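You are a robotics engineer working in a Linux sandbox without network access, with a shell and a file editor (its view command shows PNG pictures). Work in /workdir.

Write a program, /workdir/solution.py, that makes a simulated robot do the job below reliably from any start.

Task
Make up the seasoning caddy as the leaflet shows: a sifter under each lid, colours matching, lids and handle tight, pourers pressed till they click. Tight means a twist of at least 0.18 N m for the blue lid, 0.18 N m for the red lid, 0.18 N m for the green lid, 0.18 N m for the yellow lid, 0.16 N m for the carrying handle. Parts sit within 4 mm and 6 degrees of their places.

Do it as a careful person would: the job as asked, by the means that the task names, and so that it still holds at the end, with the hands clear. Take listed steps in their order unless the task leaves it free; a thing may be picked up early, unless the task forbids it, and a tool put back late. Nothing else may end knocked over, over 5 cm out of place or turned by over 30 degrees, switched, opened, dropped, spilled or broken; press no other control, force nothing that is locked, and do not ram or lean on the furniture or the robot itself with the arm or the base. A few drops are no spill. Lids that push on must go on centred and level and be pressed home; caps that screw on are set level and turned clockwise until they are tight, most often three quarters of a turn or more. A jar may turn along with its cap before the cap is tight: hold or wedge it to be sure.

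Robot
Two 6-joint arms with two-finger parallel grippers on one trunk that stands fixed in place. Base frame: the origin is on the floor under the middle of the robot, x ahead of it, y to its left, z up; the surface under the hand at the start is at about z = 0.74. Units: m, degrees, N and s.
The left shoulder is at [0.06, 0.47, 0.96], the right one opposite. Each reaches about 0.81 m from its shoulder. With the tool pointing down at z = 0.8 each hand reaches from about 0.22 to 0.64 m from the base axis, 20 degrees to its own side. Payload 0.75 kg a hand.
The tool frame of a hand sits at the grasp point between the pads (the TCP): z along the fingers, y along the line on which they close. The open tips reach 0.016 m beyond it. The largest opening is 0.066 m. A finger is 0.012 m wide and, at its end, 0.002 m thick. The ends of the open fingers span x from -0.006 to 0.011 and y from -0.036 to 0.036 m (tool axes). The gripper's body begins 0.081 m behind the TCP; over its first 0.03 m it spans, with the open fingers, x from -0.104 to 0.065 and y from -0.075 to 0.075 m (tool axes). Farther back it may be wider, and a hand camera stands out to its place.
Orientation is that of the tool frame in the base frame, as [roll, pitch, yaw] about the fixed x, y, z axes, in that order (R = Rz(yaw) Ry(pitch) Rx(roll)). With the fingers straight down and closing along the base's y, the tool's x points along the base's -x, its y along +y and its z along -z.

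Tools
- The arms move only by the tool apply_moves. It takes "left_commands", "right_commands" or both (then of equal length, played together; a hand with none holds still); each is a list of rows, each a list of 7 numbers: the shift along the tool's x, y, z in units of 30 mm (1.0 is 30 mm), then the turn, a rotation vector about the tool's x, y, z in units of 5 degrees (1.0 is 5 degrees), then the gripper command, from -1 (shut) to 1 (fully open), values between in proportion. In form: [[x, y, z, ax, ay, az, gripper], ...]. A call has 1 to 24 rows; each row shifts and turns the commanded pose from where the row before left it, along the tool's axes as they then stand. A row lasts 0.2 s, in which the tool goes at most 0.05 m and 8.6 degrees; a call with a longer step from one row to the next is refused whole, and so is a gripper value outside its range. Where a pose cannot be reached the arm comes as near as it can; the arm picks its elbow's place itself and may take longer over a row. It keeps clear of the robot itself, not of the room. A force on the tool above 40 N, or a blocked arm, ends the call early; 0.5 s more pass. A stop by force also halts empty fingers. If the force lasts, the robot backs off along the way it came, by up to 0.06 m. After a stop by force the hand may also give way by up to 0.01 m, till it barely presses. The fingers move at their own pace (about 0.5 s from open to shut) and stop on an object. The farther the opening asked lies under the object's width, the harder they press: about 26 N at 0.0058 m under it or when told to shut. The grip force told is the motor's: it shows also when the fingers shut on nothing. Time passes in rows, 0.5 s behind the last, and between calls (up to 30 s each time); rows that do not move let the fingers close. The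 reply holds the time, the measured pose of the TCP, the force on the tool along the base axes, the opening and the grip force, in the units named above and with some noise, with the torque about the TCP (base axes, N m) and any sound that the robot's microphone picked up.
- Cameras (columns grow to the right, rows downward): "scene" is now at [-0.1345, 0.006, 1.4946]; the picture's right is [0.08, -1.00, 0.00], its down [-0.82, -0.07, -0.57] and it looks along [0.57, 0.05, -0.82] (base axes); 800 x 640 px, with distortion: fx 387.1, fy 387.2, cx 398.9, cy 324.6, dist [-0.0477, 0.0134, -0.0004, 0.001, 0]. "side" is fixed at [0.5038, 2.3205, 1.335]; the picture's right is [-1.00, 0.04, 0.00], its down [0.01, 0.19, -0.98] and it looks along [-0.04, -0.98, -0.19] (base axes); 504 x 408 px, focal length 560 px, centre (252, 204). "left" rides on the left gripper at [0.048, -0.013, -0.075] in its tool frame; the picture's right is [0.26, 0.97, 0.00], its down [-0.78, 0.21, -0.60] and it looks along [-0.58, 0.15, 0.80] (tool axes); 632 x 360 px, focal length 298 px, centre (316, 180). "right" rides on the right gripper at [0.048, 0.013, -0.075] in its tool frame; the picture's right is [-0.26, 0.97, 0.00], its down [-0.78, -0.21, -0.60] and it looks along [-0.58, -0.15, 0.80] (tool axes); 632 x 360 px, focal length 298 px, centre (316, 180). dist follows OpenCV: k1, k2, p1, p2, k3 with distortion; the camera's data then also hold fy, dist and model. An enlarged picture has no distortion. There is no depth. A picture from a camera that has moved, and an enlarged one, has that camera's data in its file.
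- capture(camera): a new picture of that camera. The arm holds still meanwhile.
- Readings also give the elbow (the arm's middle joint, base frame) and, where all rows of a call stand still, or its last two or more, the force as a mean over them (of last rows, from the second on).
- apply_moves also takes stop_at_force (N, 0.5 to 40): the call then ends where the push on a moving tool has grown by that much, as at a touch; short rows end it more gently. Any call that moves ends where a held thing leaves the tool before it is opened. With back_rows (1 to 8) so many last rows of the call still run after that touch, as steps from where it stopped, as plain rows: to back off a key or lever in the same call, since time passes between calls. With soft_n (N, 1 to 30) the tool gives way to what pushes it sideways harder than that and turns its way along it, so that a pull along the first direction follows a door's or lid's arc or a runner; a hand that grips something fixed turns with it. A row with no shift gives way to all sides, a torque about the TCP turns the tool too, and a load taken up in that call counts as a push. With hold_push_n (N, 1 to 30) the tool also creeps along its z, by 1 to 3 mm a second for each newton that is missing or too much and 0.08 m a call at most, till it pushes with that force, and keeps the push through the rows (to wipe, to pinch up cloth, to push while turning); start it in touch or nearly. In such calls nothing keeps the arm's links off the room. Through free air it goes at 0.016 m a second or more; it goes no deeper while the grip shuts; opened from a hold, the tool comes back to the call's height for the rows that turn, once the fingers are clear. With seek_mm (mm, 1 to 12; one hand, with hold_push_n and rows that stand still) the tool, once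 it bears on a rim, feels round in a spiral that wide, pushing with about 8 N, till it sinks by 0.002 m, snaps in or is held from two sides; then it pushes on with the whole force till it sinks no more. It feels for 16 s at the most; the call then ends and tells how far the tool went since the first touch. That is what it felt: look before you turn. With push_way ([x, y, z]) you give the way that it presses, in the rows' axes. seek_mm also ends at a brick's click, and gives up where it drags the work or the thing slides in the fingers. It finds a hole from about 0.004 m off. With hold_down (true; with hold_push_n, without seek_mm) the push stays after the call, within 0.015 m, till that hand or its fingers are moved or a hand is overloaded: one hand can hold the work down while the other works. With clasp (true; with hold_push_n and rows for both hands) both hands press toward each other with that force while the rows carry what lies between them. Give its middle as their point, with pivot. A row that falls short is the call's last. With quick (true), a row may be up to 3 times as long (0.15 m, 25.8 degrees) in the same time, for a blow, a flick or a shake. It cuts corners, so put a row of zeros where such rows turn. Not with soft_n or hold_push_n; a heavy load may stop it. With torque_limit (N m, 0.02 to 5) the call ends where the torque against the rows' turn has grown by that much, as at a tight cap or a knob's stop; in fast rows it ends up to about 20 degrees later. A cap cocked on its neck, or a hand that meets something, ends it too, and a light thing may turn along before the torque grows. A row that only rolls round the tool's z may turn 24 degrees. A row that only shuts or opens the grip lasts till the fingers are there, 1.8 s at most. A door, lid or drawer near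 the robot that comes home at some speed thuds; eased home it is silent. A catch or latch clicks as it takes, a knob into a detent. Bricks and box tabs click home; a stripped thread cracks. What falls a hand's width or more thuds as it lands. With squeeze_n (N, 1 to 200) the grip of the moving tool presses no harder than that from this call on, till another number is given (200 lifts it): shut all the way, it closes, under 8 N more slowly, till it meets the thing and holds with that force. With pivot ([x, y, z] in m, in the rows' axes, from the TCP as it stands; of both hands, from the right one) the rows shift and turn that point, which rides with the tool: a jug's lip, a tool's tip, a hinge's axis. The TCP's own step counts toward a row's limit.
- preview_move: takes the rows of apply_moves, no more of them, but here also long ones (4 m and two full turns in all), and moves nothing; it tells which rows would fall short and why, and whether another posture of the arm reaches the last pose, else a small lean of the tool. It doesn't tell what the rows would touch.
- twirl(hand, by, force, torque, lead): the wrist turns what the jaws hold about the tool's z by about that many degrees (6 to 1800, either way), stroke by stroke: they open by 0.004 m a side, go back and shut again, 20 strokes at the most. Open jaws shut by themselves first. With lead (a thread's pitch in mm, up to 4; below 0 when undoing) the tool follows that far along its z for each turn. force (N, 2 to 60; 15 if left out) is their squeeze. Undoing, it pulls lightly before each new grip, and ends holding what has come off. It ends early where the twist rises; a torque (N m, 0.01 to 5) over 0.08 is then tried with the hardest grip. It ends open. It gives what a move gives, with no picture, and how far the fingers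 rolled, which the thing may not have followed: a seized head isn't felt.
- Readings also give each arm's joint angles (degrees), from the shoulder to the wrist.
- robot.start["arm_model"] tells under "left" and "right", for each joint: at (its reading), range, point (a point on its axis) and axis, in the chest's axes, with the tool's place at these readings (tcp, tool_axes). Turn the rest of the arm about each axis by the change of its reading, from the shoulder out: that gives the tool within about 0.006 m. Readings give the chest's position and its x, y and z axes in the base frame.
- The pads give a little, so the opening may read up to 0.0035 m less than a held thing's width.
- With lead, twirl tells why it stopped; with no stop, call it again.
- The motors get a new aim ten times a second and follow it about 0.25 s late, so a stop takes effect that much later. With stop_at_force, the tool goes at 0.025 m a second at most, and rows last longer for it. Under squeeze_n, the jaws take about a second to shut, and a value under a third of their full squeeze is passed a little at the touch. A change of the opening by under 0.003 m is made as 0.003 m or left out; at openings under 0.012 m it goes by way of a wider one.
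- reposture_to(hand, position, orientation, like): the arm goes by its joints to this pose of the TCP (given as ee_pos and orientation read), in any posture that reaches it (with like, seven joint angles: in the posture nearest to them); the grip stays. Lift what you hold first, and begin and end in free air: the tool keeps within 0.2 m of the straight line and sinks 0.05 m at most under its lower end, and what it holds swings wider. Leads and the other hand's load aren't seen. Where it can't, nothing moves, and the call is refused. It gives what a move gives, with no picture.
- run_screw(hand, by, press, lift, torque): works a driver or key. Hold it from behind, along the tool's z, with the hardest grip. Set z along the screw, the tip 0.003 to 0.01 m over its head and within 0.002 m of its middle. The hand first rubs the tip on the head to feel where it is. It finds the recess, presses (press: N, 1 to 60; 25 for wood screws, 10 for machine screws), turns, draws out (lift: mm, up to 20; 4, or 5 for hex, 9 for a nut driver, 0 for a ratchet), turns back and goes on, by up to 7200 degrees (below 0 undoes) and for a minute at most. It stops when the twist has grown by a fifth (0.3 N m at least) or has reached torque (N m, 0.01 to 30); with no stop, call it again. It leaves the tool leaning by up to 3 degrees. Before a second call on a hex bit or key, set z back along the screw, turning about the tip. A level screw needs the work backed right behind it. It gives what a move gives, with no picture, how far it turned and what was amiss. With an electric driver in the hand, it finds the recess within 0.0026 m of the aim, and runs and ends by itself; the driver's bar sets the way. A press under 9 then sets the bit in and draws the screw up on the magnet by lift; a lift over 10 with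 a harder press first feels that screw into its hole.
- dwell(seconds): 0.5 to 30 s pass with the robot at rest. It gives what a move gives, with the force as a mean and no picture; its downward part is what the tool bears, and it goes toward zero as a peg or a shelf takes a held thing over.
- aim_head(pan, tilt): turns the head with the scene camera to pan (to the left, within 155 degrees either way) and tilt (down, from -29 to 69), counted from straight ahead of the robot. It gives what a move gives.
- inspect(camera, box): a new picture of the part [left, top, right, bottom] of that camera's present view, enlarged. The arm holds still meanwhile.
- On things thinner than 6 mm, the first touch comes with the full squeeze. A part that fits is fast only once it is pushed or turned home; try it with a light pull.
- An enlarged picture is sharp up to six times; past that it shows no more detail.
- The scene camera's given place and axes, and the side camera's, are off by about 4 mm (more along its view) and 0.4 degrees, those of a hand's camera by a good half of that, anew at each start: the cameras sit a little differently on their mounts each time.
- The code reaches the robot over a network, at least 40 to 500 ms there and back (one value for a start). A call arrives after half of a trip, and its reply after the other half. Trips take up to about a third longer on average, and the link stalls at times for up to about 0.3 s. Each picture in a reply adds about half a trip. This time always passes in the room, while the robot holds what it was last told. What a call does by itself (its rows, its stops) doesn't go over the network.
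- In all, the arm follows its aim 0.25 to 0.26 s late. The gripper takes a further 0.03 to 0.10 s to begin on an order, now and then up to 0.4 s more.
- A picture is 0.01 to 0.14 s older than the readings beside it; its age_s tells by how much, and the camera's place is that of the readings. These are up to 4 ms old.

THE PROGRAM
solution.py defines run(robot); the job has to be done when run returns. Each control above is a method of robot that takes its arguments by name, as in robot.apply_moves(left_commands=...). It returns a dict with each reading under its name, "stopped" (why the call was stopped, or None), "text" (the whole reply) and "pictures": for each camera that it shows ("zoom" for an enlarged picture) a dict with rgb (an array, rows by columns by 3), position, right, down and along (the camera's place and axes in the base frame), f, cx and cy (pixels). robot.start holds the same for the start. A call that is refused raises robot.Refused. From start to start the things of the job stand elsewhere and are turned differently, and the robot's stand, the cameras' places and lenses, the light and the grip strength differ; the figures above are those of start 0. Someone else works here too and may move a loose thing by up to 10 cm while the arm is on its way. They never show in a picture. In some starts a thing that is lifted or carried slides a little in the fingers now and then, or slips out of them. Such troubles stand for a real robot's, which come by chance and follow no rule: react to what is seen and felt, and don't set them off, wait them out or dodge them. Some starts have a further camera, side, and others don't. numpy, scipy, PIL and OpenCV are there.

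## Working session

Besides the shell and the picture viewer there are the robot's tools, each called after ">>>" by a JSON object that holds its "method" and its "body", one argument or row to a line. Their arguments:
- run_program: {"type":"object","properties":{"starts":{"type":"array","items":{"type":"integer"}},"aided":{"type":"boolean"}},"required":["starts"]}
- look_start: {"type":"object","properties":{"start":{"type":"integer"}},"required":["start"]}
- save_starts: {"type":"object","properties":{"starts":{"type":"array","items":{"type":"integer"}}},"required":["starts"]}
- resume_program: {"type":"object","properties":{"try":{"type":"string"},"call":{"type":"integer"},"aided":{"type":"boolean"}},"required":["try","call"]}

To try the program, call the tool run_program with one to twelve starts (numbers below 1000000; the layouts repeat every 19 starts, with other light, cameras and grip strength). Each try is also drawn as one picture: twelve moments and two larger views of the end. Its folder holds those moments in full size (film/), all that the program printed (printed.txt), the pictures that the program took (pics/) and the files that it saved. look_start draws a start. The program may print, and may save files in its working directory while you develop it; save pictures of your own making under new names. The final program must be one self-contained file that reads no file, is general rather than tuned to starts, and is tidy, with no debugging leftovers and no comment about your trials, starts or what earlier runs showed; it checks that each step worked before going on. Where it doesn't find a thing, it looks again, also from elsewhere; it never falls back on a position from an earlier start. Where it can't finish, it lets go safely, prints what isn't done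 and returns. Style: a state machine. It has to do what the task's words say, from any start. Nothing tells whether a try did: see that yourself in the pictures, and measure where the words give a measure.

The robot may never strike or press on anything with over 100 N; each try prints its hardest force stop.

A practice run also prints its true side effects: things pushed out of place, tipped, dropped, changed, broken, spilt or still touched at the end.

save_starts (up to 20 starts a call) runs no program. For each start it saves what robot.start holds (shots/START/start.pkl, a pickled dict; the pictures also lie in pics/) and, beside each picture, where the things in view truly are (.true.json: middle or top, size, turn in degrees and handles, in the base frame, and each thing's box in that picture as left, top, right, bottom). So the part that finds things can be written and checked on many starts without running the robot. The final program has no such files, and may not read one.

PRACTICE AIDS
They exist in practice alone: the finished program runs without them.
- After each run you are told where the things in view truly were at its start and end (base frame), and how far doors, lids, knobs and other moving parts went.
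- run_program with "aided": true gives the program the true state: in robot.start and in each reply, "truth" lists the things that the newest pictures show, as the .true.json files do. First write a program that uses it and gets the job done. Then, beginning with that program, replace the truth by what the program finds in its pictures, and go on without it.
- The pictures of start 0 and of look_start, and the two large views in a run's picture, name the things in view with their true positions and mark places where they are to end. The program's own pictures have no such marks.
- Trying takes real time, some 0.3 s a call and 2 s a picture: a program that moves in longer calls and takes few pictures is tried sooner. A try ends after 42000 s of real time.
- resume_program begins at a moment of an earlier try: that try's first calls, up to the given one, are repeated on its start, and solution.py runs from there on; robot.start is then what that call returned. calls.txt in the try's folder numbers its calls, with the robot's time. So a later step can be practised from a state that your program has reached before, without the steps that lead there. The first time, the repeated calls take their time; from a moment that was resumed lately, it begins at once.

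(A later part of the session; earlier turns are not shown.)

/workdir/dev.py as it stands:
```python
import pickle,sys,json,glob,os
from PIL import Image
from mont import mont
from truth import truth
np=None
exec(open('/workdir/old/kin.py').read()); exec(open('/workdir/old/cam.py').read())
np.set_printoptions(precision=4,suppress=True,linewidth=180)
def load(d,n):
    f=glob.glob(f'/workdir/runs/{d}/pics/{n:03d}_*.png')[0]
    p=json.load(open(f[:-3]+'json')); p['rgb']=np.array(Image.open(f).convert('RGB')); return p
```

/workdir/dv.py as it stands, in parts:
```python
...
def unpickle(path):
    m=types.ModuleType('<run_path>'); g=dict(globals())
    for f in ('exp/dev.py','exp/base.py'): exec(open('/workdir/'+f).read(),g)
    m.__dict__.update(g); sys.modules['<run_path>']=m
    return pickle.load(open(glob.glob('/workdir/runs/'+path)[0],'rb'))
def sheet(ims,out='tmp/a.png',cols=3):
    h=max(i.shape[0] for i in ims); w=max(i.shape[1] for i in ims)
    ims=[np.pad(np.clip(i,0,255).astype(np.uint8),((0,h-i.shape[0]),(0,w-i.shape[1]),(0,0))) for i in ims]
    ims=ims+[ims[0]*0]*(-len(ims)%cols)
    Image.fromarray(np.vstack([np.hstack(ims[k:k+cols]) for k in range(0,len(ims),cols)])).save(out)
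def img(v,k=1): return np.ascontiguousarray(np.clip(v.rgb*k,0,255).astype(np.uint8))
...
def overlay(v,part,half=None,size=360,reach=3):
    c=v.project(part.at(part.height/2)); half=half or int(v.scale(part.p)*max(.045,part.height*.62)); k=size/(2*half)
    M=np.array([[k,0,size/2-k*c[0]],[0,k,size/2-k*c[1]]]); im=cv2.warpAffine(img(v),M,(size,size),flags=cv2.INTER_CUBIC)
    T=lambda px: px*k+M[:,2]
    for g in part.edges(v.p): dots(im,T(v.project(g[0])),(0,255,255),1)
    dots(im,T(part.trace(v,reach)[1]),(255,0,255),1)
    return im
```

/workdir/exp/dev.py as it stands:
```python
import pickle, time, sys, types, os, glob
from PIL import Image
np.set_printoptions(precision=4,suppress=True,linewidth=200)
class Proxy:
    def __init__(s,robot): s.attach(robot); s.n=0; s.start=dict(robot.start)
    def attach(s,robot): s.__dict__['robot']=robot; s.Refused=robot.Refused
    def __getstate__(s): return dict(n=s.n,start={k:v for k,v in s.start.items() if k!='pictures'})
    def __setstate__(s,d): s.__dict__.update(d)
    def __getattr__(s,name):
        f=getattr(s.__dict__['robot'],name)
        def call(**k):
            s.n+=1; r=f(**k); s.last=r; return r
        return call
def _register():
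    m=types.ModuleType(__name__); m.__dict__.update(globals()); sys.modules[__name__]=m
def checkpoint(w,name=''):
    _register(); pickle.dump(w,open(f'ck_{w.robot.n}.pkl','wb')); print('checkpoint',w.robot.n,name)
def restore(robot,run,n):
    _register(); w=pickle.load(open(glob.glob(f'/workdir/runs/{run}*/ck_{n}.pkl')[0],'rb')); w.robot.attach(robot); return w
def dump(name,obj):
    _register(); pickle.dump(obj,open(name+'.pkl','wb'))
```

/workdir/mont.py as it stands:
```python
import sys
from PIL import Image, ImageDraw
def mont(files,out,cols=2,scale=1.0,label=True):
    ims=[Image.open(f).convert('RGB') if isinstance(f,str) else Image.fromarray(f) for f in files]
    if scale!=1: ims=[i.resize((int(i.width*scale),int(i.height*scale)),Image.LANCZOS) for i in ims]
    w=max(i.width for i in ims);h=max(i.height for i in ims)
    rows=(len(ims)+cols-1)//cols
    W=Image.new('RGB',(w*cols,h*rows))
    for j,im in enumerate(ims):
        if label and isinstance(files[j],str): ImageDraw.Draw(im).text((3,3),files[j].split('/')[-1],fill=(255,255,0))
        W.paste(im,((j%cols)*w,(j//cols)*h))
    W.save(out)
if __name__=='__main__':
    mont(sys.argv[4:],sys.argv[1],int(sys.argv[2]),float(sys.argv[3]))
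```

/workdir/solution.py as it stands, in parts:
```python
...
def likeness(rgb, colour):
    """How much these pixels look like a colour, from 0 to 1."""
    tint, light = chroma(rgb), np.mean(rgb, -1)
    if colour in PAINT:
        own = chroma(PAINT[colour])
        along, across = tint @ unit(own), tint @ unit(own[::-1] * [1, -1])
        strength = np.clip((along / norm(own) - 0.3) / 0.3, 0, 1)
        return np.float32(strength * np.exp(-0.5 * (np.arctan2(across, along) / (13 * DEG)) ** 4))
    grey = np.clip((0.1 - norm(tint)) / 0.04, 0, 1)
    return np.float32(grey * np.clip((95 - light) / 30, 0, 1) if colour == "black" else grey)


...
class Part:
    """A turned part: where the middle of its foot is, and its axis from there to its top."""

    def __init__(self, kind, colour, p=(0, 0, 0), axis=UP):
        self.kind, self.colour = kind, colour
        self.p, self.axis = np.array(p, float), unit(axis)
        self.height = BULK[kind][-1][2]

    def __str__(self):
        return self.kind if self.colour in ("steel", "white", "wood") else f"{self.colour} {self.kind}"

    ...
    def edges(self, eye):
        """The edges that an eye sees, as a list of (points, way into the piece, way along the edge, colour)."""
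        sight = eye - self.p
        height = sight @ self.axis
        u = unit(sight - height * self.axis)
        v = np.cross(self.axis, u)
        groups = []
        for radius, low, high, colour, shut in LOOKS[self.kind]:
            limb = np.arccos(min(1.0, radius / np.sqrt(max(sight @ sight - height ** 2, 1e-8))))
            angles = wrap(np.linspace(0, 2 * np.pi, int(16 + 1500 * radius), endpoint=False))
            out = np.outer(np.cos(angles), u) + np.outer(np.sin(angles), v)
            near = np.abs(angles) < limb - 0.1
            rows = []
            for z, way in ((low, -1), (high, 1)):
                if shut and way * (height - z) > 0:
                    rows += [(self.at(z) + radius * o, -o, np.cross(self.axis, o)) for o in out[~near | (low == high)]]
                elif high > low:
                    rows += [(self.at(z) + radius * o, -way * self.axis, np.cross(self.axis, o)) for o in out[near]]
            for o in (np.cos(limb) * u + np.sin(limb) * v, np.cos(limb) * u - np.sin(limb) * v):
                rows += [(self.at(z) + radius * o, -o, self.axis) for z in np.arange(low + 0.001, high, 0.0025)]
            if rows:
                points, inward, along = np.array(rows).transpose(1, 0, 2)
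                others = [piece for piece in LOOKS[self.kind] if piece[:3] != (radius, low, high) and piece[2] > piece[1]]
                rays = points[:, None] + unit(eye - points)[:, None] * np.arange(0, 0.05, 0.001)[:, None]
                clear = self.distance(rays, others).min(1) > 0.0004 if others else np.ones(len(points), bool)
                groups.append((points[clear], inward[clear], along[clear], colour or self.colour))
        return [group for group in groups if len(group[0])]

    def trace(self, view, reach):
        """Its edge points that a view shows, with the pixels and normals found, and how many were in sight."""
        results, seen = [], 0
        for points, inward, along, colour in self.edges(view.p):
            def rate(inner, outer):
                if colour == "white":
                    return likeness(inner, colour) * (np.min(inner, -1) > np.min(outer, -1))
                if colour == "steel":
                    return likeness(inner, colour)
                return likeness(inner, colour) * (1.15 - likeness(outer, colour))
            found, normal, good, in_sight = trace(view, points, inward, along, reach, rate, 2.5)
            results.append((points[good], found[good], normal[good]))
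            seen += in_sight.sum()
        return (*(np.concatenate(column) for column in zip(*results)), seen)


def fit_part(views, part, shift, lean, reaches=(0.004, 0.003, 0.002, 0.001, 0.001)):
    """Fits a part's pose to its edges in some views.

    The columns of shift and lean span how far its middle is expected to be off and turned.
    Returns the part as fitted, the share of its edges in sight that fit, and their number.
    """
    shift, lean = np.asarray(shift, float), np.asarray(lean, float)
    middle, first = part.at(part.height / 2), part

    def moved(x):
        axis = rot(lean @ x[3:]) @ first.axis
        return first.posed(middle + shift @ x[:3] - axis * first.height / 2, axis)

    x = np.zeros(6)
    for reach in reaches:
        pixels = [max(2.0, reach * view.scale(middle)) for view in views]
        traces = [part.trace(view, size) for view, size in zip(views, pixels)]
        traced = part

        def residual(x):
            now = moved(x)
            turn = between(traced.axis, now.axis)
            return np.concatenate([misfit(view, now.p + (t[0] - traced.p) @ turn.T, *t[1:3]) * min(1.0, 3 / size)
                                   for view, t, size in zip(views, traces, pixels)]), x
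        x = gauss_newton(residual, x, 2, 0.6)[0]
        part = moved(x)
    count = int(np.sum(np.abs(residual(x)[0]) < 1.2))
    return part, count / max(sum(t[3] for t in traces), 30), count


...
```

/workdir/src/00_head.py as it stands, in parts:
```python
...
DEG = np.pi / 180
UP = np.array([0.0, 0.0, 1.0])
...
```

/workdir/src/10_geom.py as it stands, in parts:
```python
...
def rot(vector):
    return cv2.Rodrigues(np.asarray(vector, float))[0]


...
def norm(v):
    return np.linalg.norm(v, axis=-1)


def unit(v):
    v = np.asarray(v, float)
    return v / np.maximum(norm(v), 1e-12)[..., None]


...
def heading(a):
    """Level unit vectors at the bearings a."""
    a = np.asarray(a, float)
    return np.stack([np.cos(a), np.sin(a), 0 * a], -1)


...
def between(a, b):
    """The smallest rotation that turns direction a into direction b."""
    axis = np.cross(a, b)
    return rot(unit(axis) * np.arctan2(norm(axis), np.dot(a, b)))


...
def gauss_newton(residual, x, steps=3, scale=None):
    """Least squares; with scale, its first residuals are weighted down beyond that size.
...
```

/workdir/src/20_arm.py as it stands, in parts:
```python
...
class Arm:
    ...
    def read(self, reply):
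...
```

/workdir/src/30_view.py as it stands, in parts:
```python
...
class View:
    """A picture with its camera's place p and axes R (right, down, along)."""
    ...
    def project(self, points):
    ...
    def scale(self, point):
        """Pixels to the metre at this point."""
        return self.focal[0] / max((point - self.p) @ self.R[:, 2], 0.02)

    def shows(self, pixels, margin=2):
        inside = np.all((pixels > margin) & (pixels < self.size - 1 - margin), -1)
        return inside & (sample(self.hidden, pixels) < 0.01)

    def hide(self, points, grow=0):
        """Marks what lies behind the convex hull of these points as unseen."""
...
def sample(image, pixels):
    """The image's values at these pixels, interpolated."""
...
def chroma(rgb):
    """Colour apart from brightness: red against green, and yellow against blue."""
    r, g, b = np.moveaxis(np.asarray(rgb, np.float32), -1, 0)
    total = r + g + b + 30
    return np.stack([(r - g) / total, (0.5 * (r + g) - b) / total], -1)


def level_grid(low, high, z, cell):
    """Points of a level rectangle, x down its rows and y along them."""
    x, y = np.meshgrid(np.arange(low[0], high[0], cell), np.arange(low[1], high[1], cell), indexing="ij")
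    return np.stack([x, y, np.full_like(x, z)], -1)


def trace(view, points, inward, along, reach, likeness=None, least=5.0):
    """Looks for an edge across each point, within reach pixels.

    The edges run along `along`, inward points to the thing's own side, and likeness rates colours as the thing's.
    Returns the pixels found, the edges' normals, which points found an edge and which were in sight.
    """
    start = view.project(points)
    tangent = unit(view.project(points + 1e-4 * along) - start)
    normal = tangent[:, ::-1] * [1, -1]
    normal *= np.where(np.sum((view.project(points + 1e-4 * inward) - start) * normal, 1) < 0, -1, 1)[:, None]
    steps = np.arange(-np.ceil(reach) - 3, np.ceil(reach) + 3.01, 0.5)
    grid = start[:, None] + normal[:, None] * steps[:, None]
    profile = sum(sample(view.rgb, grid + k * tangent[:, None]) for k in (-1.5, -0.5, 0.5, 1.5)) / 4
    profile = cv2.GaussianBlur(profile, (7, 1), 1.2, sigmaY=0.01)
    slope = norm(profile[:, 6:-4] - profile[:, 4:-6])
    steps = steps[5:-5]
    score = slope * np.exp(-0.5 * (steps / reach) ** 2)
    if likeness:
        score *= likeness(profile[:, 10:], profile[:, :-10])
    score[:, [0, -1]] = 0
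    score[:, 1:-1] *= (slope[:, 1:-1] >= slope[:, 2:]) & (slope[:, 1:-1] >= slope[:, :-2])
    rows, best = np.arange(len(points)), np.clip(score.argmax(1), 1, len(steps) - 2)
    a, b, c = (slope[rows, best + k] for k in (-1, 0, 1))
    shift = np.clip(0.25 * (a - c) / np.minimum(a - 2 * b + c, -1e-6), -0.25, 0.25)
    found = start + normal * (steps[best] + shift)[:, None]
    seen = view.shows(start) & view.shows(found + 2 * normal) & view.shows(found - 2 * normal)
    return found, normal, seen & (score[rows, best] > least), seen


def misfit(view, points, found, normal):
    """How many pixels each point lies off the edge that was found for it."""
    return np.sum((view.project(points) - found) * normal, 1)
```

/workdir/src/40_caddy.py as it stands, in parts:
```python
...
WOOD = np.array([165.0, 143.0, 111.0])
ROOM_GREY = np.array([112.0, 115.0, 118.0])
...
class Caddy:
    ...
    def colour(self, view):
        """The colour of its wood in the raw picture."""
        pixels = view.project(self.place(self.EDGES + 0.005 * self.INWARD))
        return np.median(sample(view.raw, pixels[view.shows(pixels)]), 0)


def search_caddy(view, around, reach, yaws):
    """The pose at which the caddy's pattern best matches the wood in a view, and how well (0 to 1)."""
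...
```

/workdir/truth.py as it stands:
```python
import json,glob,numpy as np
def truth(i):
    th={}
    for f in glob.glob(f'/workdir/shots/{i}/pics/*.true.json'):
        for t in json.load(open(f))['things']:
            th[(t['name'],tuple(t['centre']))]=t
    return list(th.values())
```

View /workdir/tmp/a.png

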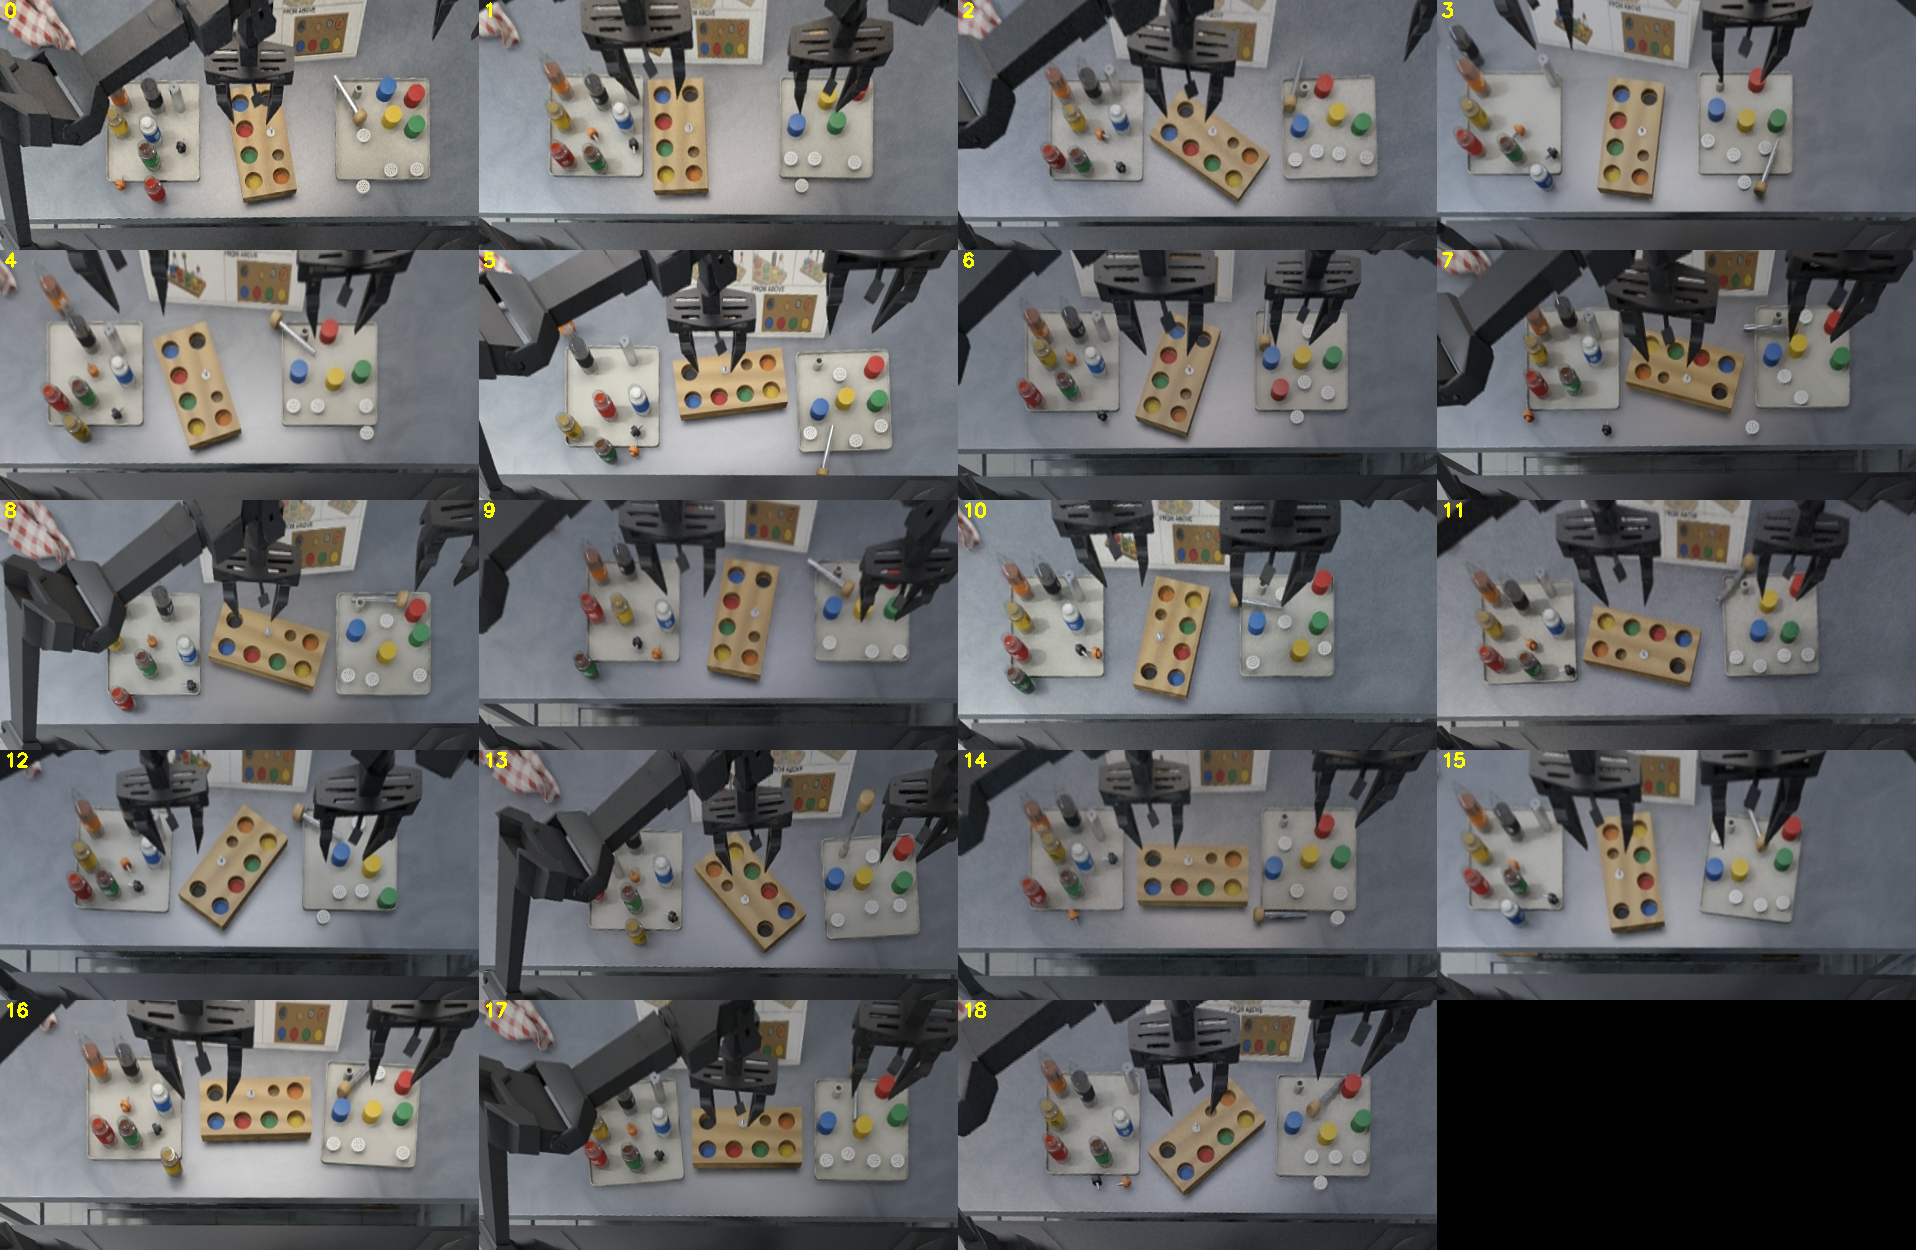

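```bash
cd /workdir && python3 - <<'E'
from dv import *
ims=[]
for i in (3,14,9):
    L=unpickle(f'007_start{i}/log.pkl')
    if i==3: print(type(L), list(L.keys()) if isinstance(L,dict) else [type(x) for x in L])
    print(sorted(os.listdir(f'runs/007_start{i}/pics'))[:12:2])
E
cat runs/007_start3/solution.py | tail -22 | cut -c1-220
```

```text
<class 'list'> [<class 'dict'>, <class 'dict'>, <class 'dict'>, <class 'dict'>]
['000_left.json', '000_right.json', '000_scene.json', '000_side.json', '005_scene.json', '006_zoom.json']
['000_left.json', '000_right.json', '000_scene.json', '000_side.json', '005_scene.json', '006_zoom.json']
['000_left.json', '000_right.json', '000_scene.json', '000_side.json', '005_scene.json', '006_zoom.json']
    score[:, [0, -1]] = 0
    score[:, 1:-1] *= (slope[:, 1:-1] >= slope[:, 2:]) & (slope[:, 1:-1] >= slope[:, :-2])
    rows, best = np.arange(len(points)), np.clip(score.argmax(1), 1, len(steps) - 2)
    a, b, c = (slope[rows, best + k] for k in (-1, 0, 1))
    found = start + normal * (steps[best] + 0.25 * (a - c) / np.minimum(a - 2 * b + c, -1e-6))[:, None]
    seen = view.shows(start) & view.shows(found + 2 * normal) & view.shows(found - 2 * normal)
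    return found, normal, seen & (score[rows, best] > least), seen




import pickle
def run(robot):
    arms=[Arm(robot,h) for h in ('left','right')]
    for a in arms:
        a.restart(a.solve(np.array([0.22,-0.66*a.side,1.05]),hand_axes(-50*DEG*a.side)))
    robot.aim_head(pan=8,tilt=50)
    r=robot.capture(camera='scene'); v=View(r['pictures']['scene']); out=[r['pictures']['scene']]
    for y in (.45,.08,-.28):
        px=v.project([[x,y+dy,z] for x in (.25,.7) for dy in (-.21,.21) for z in (.74,.8)])
        out.append(robot.inspect(camera='scene',box=[*np.maximum(px.min(0),0).tolist(),*np.minimum(px.max(0),v.size).tolist()])['pictures']['zoom'])
    pickle.dump(out,open('log.pkl','wb'))
```

```bash
cd /workdir && python3 - <<'E'
from dv import *
ims=[]
for i,ks in ((3,(0,1,3)),(14,(0,1,3))):
    L=unpickle(f'007_start{i}/log.pkl'); v=View(L[0],gain=ROOM_GREY/np.median(L[0]['rgb'].reshape(-1,3),0))
    cad,sc=search_caddy(v,np.array([.47,.07]),0.25,np.arange(0,360,3)*DEG); gain=WOOD/cad.colour(v); print(gain,[x['rgb'].shape for x in L],[x['f'] for x in L])
    for k in ks:
        im=img(View(L[k],gain=gain)); ims.append(cv2.resize(im,None,fx=640/im.shape[1],fy=640/im.shape[1],interpolation=cv2.INTER_AREA))
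sheet(ims,cols=3)
E
```

```text
[0.9763 0.9728 0.9407] [(640, 800, 3), (640, 800, 3), (640, 800, 3), (640, 800, 3)] [349.6, 1317.1, 1393.6, 1301.2]
[1.1301 0.9286 0.8473] [(640, 800, 3), (640, 800, 3), (640, 800, 3), (640, 800, 3)] [378.9, 1316.6, 1397.0, 1307.3]
```

View /workdir/tmp/a.png

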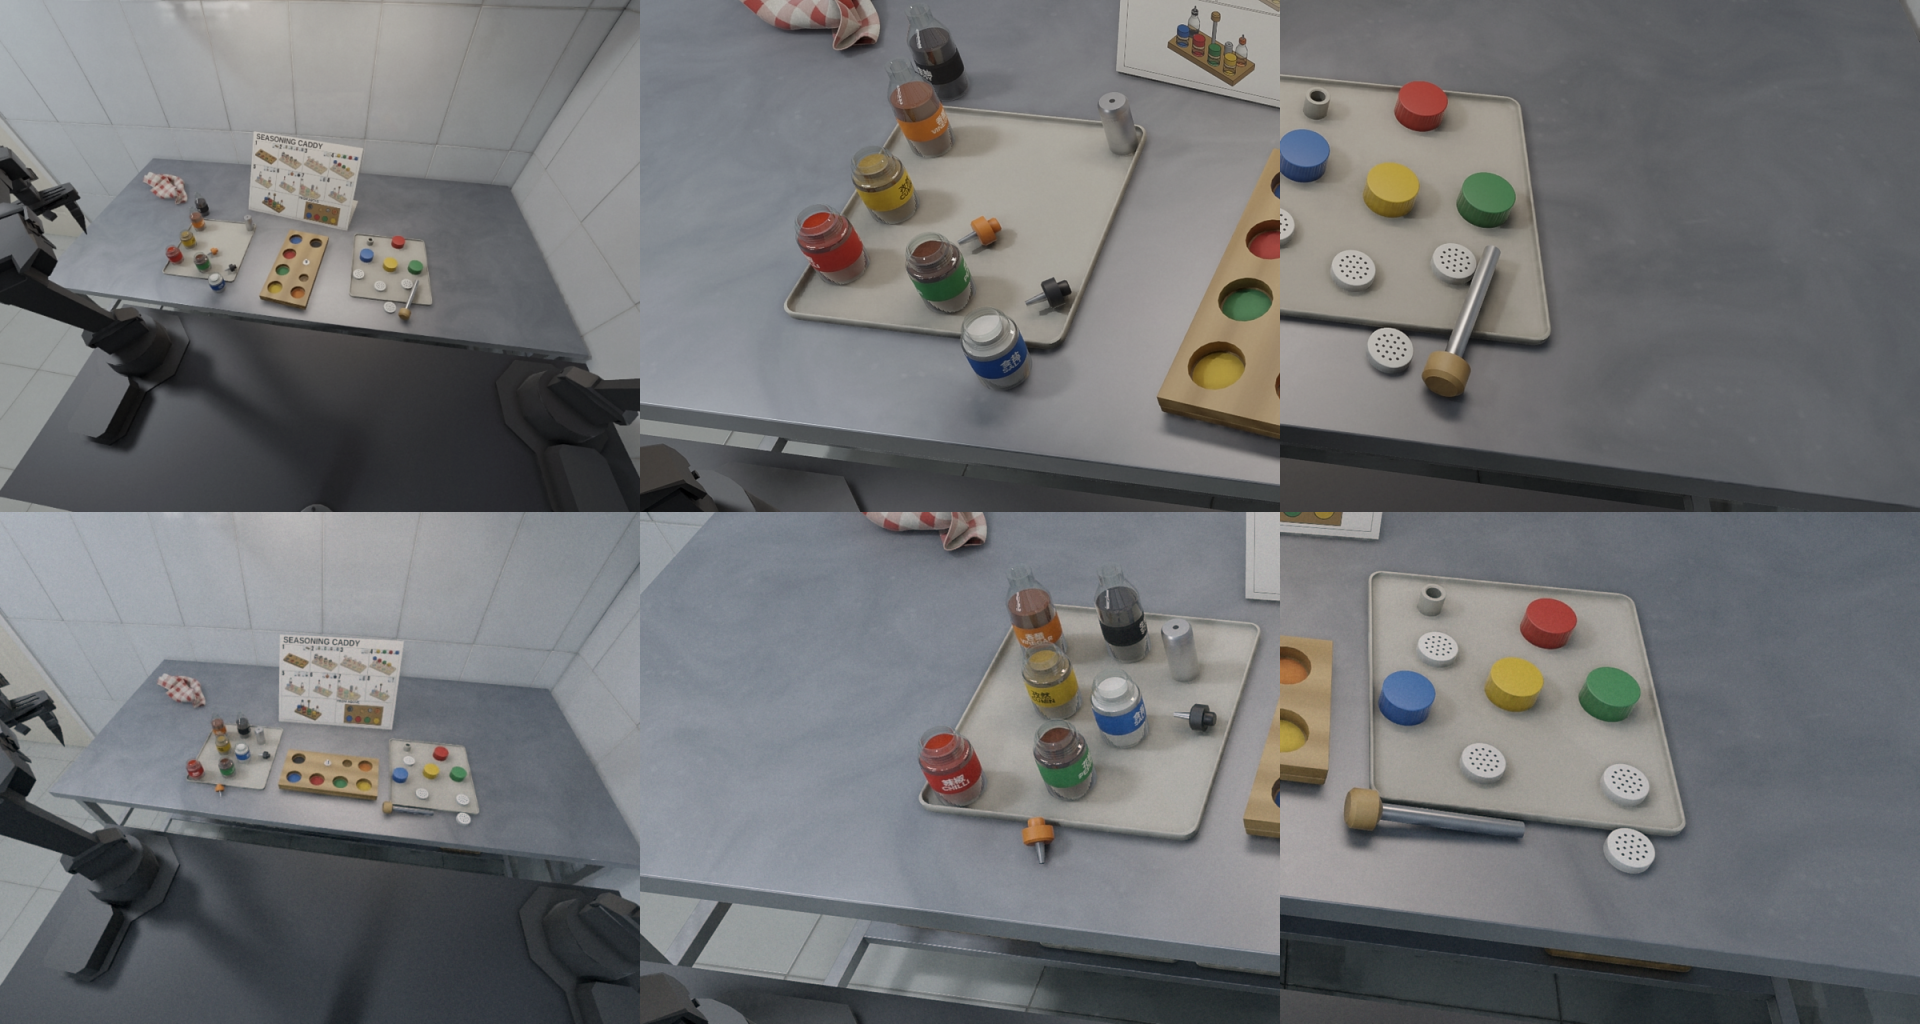

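```bash
cd /workdir
cat > src/45_parts.py <<'E'


# ---------------------------------------------------------------- parts

PAINT = {"blue": (55, 95, 170), "red": (180, 55, 50), "green": (65, 135, 80), "yellow": (210, 175, 55),
         "orange": (200, 110, 45), "wood": (160, 125, 75)}


def likeness(rgb, colour):
    """How much these pixels look like a colour, from 0 to 1."""
    tint, light = chroma(rgb), np.mean(rgb, -1)
    if colour in PAINT:
        own = chroma(PAINT[colour])
        along, across = tint @ unit(own), tint @ unit(own[::-1] * [1, -1])
        strength = np.clip((along / norm(own) - 0.3) / 0.3, 0, 1)
        return np.float32(strength * np.exp(-0.5 * (np.arctan2(across, along) / (13 * DEG)) ** 4))
    grey = np.clip((0.1 - norm(tint)) / 0.04, 0, 1)
    return np.float32(grey * np.clip((95 - light) / 30, 0, 1) if colour == "black" else grey)


def outline_of(colour):
    """Rates the colours on both sides of an edge as the outline of a piece of this colour."""
    def rate(inner, outer):
        if colour == "white":
            return likeness(inner, colour) * (np.min(inner, -1) > np.min(outer, -1))
        if colour == "black":
            return likeness(inner, colour) * (np.mean(inner, -1) < np.mean(outer, -1))
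        if colour == "steel":
            return likeness(inner, colour)
        return likeness(inner, colour) * (1.15 - likeness(outer, colour))
    return rate


def profile(*corners):
    """The outline of a turned piece from its foot up, given as (radius, height) in mm."""
    return 0.001 * np.array(corners, float).T


# The room that each kind of part takes up.
BULK = {
    "jar": profile((23.3, 0), (23.3, 52), (18.5, 56), (18.5, 70)),
    "cruet": profile((22.3, 0), (22.3, 72), (12, 90), (12, 104)),
    "holder": profile((15, 0), (15, 61)),
    "sifter": profile((18.8, 0), (18.8, 10)),
    "lid": profile((23.3, 0), (23.3, 23)),
    "pourer": profile((7, 0), (7, 8.9), (13, 9), (13, 20.5), (3.5, 23.5), (2.3, 40.5)),
    "handle": profile((6.5, 0), (6.5, 127), (17, 136), (17, 148), (9, 155)),
    "stand": profile((11, 0), (11, 22)),
}
# The pieces of it that a camera makes out, with their colour (None: the part's own).
LOOKS = {
    "jar": [(None, profile((23.3, 17.5), (23.3, 45)))],
    "cruet": [(None, profile((22.3, 23.5), (22.3, 50.5)))],
    "holder": [("steel", profile((15, 0), (15, 57))), ("steel", profile((13, 60.5), (0, 60.5))),
               ("black", profile((3, 61), (0, 61)))],
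    "sifter": [(None, profile((0, 0), (18.8, 0), (18.8, 10), (0, 10)))],
    "lid": [(None, profile((0, 0), (23.3, 0), (23.3, 23), (0, 23)))],
    "pourer": [(None, profile((0, 0), (6, 0), (7, 1.5), (7, 9), (13, 9), (13, 20.5), (3.5, 23.5))),
               ("steel", profile((3.5, 23.5), (2.3, 40.5), (0, 40.5)))],
    "handle": [("steel", profile((0, 0), (6.5, 0), (6.5, 127))),
               (None, profile((6.5, 127), (17, 136), (17, 148), (9, 155), (0, 155)))],
    "stand": [("steel", profile((0, 0), (11, 0), (11, 22), (0, 22))), ("black", profile((6.5, 22), (0, 22)))],
}


class Part:
    """A turned part: where the middle of its foot is, and its axis from there to its top."""

    def __init__(self, kind, colour, p=(0, 0, 0), axis=UP):
        self.kind, self.colour = kind, colour
        self.p, self.axis = np.array(p, float), unit(axis)
        self.radius, self.height = BULK[kind].max(1)

    def __str__(self):
        return self.kind if self.colour in ("steel", "white", "wood") else f"{self.colour} {self.kind}"

    @property
    def middle(self):
        return self.at(self.height / 2)

    @property
    def upright(self):
        return self.axis[2] > 0.7

    def at(self, height):
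        return self.p + height * self.axis

    def posed(self, p, axis=UP, height=0.0):
        """The same part with this axis, and with the point at this height on it at p."""
        return Part(self.kind, self.colour, p - height * unit(axis), axis)

    def holds(self, points, shape, margin=0.0):
        """Whether points lie within a profile of the part, grown by a margin."""
        d = points - self.p
        z = d @ self.axis
        r = np.sqrt(np.maximum(np.sum(d * d, -1) - z * z, 0))
        return (r < np.interp(z, shape[1], shape[0]) + margin) & (z > shape[1, 0] - margin) & (z < shape[1, -1] + margin)

    def rings(self, step=1.0, count=16):
        """Rings of points on its surface, at each corner of its bulk and at most a step apart."""
        radii, heights = BULK[self.kind]
        z = np.union1d(heights, np.arange(0, self.height, step))
        ring = heading(np.arange(count) * 2 * np.pi / count) @ between(UP, self.axis).T
        return self.p + z[:, None, None] * self.axis + np.interp(z, heights, radii)[:, None, None] * ring

    def hide_in(self, view, grow=3):
        rings = self.rings()
        for pair in zip(rings, rings[1:]):
            view.hide(np.vstack(pair), grow)

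    def edges(self, eye):
        """The edges that an eye sees, as a list of (points, way into the piece, way along the edge, colour)."""
        sight = eye - self.p
        height = sight @ self.axis
        u = unit(sight - height * self.axis)
        v, away = np.cross(self.axis, u), max(sight @ u, 1e-6)
        groups = []
        for colour, shape in LOOKS[self.kind]:
            rows = []
            r, z = shape
            dr, dz = unit(np.diff(shape).T).T
            for k in np.nonzero(r)[0]:
                angles = np.linspace(0, 2 * np.pi, int(12 + 1700 * r[k]), endpoint=False)
                out = np.outer(np.cos(angles), u) + np.outer(np.sin(angles), v)
                # A rim shows as an outline where just one of the faces that meet there faces the eye.
                below, above = ((dz[j] * (away * np.cos(angles) - r[k]) - dr[j] * (height - z[k])) / norm(sight)
                                if 0 <= j < len(dr) else -np.ones_like(angles) for j in (k - 1, k))
                for j, way, shown in ((k - 1, -1, (below > 0.1) & (above < 0)), (k, 1, (above > 0.1) & (below < 0))):
                    rows += [(self.at(z[k]) + r[k] * o, way * (dr[j] * o + dz[j] * self.axis), np.cross(self.axis, o))
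                             for o in out[shown]]
            for k in np.nonzero(dz > 0.1)[0]:
                slope = dr[k] / dz[k]
                c = (r[k] + slope * (height - z[k])) / away
                for o in [c * u + side * np.sqrt(1 - c * c) * v for side in (1, -1)] if abs(c) < 1 else []:
                    rows += [(self.at(z[k] + h) + (r[k] + slope * h) * o, -o, dr[k] * o + dz[k] * self.axis)
                             for h in np.arange(0.001, z[k + 1] - z[k], 0.0025)]
            if not rows:
                continue
            points, inward, along = np.array(rows).transpose(1, 0, 2)
            shown = np.ones(len(points), bool)
            if self.kind in ("pourer", "handle"):
                to_eye = unit(eye - points)
                outward = unit(np.cross(to_eye, along))
                outward *= -np.sign(np.sum(outward * inward, 1))[:, None]
                run = np.arange(-0.04, 0.04, 0.001)
                rays = (points + 0.0008 * outward)[:, None] + to_eye[:, None] * run[:, None]
                shown = ~np.any(self.holds(rays, shape) | self.holds(rays, BULK[self.kind]) & (run > 0), 1)
            if shown.any():
                groups.append((points[shown], inward[shown], along[shown], colour or self.colour))
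        return groups

    def trace(self, view, reach):
        """Its edge points that a view shows, with the pixels and normals found, and how many were in sight."""
        results, seen = [(np.zeros((0, 3)), np.zeros((0, 2)), np.zeros((0, 2)))], 0
        for points, inward, along, colour in self.edges(view.p):
            found, normal, good, in_sight = trace(view, points, inward, along, reach, outline_of(colour), 2.5)
            results.append((points[good], found[good], normal[good]))
            seen += in_sight.sum()
        return (*(np.concatenate(column) for column in zip(*results)), seen)

    def contrast(self, view, shifts, width):
        """How plainly a view shows its outline, this wide, with the part moved by each of these shifts (0 to 1)."""
        total, count = 0.0, 0
        for points, inward, along, colour in self.edges(view.p):
            pixels = view.project(points + shifts[:, None])
            across = max(1.5, width * view.scale(self.middle)) * edge_normals(view, points, inward, along)
            inner, outer = (sample(view.rgb, pixels + way * across) for way in (1, -1))
            plain = np.minimum(norm(inner - outer) / 35, 1) * np.minimum(outline_of(colour)(inner, outer), 1)
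            total, count = total + np.where(view.shows(pixels), plain, 0.25).sum(1), count + len(points)
        return total / max(count, 1) + np.zeros(len(shifts))


def search_part(view, parts, reach, step=0.002):
    """The best match in a view among these poses of a part, each shifted level within reach, and its contrast."""
    shifts = level_grid([-reach] * 2, [reach + 1e-6] * 2, 0, step).reshape(-1, 3)
    scores = np.array([part.contrast(view, shifts, 0.8 * step) for part in parts])
    k, j = np.unravel_index(scores.argmax(), scores.shape)
    return parts[k].posed(parts[k].p + shifts[j], parts[k].axis), scores[k, j]


def fit_part(views, part, shift, lean, reaches=(0.003, 0.002, 0.001, 0.001)):
    """Fits a part's pose to its edges in some views.

    The columns of shift and lean span how far its middle is expected to be off and turned.
    Returns the part as fitted, and the share of its edges in sight that fit.
    """
    first, x = part, np.zeros(6)

    def moved(x):
        return first.posed(first.middle + shift @ x[:3], rot(lean @ x[3:]) @ first.axis, first.height / 2)

    for reach in reaches:
        sizes = [max(2.0, reach * view.scale(first.middle)) for view in views]
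        traces = [part.trace(view, size) for view, size in zip(views, sizes)]

        def residual(x):
            now = moved(x)
            turn = between(part.axis, now.axis)
            return np.concatenate([misfit(view, now.p + (t[0] - part.p) @ turn.T, *t[1:3]) * min(1.0, 3 / size)
                                   for view, t, size in zip(views, traces, sizes)]), x
        x = gauss_newton(residual, x, 2, 0.6)[0]
        fitting = np.sum(np.abs(residual(x)[0]) < 1.2)
        part = moved(x)
    return part, fitting / max(sum(t[3] for t in traces), 25)
E
python3 - <<'E'
s=open('/workdir/src/30_view.py').read()
s=s.replace('''def trace(view''','''def edge_normals(view, points, inward, along):
    """Unit steps in the picture across edges that run along `along`, to the side of inward."""
    start = view.project(points)
    normal = unit(view.project(points + 1e-4 * along) - start)[:, ::-1] * [1, -1]
    return normal * np.where(np.sum((view.project(points + 1e-4 * inward) - start) * normal, 1) < 0, -1, 1)[:, None]


def trace(view''')
a=s.index("    start = view.project(points)\n    tangent"); b=s.index("    steps = np.arange(-np.ceil")
s=s[:a]+"    start, normal = view.project(points), edge_normals(view, points, inward, along)\n    tangent = normal[:, ::-1] * [1, -1]\n"+s[b:]
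s=s.replace("profile","colours").replace("likeness","rate")
open('/workdir/src/30_view.py','w').write(s)
E
cat > dims.py <<'E'
from dv import *
def fitdims(cases,kind,setter,x0,sd):
    """cases: list of [views,part,shift,lean]"""
    x=np.array(x0,float)
    def cost(x):
        setter(x); tot=0;n=0
        for c in cases:
            p=Part(kind,c[1].colour,c[1].p,c[1].axis); p,sh=fit_part(c[0],p,c[2],c[3],(0.0015,0.001)); c.append(p)
            for v in c[0]:
                pts,f,nm,seen=p.trace(v,3); r=misfit(v,pts,f,nm); tot+=np.minimum(r*r,2).sum()+2*(seen-len(r)); n+=seen
        return tot/n
    best=cost(x)
    for step in (1,.5,.25):
        for it in range(2):
            for k in range(len(x)):
                for s in (1,-1):
                    while True:
                        y=x.copy(); y[k]+=s*step*sd[k]; c=cost(y)
                        if c<best-1e-4:
                            best,x=c,y
                            for q in cases: q[1]=q[-1]
                        else: break
        print(x,round(best,3))
    cost(x); return x
V=unpickle('014*/views.pkl'); V={k:(v[0] if isinstance(v,(tuple,list)) else v) for k,v in V.items()}
E
cat > t1.py <<'E'
from dims import *
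S=np.diag([.003,.003,.003]); Ln=np.eye(3)*.1
cs=[]
for n,col,c,t in (('pourer0','black',[0.429,0.2092,0.7569],[0.4539,0.2033,0.7562]),('pourer1','orange',[0.3289,0.3776,0.7541],[0.3519,0.3707,0.7558])):
    c,t=np.array(c),np.array(t); vs=[V[f'{n} {s}'] for s in('-1.2','0','1.2')]
    p,sh=fit_part(vs,Part('pourer',col).posed(c,t-c,.015),S,Ln); print(p.p,p.axis,sh); cs.append([vs,p,S,Ln])
def st(x): LOOKS['pourer']=[(None,profile((0,0),(x[0]-1,0),(x[0],1.5),(x[0],x[1]),(x[2],x[1]),(x[2],x[3]),(3.5,x[4]))),('steel',profile((x[5],x[4]),(x[6],x[7]),(0,x[7])))]
fitdims(cs,'pourer',st,[7,9,13,20.5,23.5,3.5,2.3,40.5],[.3,.6,.3,.6,1,.3,.3,.6])
ims=[overlay(v,c[-1],half=55,size=300) for c in cs for v in c[0]]
k,e=np.array([0.5042,-0.2837,0.7603]),np.array([0.6254,-0.2121,0.7566]); vs=[V[f'handle {s}'] for s in('-1','0','1')]
p,sh=fit_part(vs,Part('handle','wood').posed(k,k-e,.142),S,Ln); print(p.p,p.axis,sh); cs=[[vs,p,S,Ln]]
def st(x): LOOKS['handle']=[('steel',profile((0,0),(x[0],0),(x[0],x[1]))),(None,profile((x[2],x[1]),(x[3],x[1]+x[4]),(x[3],x[1]+x[5]),(x[6],x[1]+x[7]),(0,x[1]+x[7])))]
fitdims(cs,'handle',st,[6.5,127,8,17,9,21,10,28],[.3,1,1,.5,1,1,1,1]); print(cs[0][-1].p,cs[0][-1].axis)
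ims+=[overlay(v,cs[0][-1],size=450,half=190) for v in vs]
a=np.hstack(ims[:6]); b=np.hstack(ims[6:]); sheet([a,b],cols=1)
E
time python3 t1.py
```

```text
[0.4144 0.2121 0.7569] [ 0.974  -0.2247 -0.0289] 0.6923076923076923
[0.314 0.382 0.752] [ 0.9542 -0.293   0.06  ] 0.7923497267759563
[ 6.7 10.2 12.7 19.9 22.5  2.6  1.7 37.5] 0.53
[ 6.7  10.8  12.85 19.6  22.5   2.75  1.7  37.5 ] 0.509
[ 6.7  10.8  12.85 19.6  22.5   2.75  1.7  37.5 ] 0.509
[ 0.6263 -0.2123  0.7542] [-0.8593 -0.5087  0.0537] 0.5662983425414365
[  7.1 130.    6.   16.5  10.   21.    8.   29. ] 0.807
[  7.1 130.    6.   16.5  10.   21.    8.   29. ] 0.807
[  7.1   130.      6.     16.625  10.     21.      8.     29.   ] 0.802
[ 0.6284 -0.2123  0.7534] [-0.8664 -0.4963  0.0546]
real	0m18.714s
user	0m18.296s
sys	0m0.335s
```

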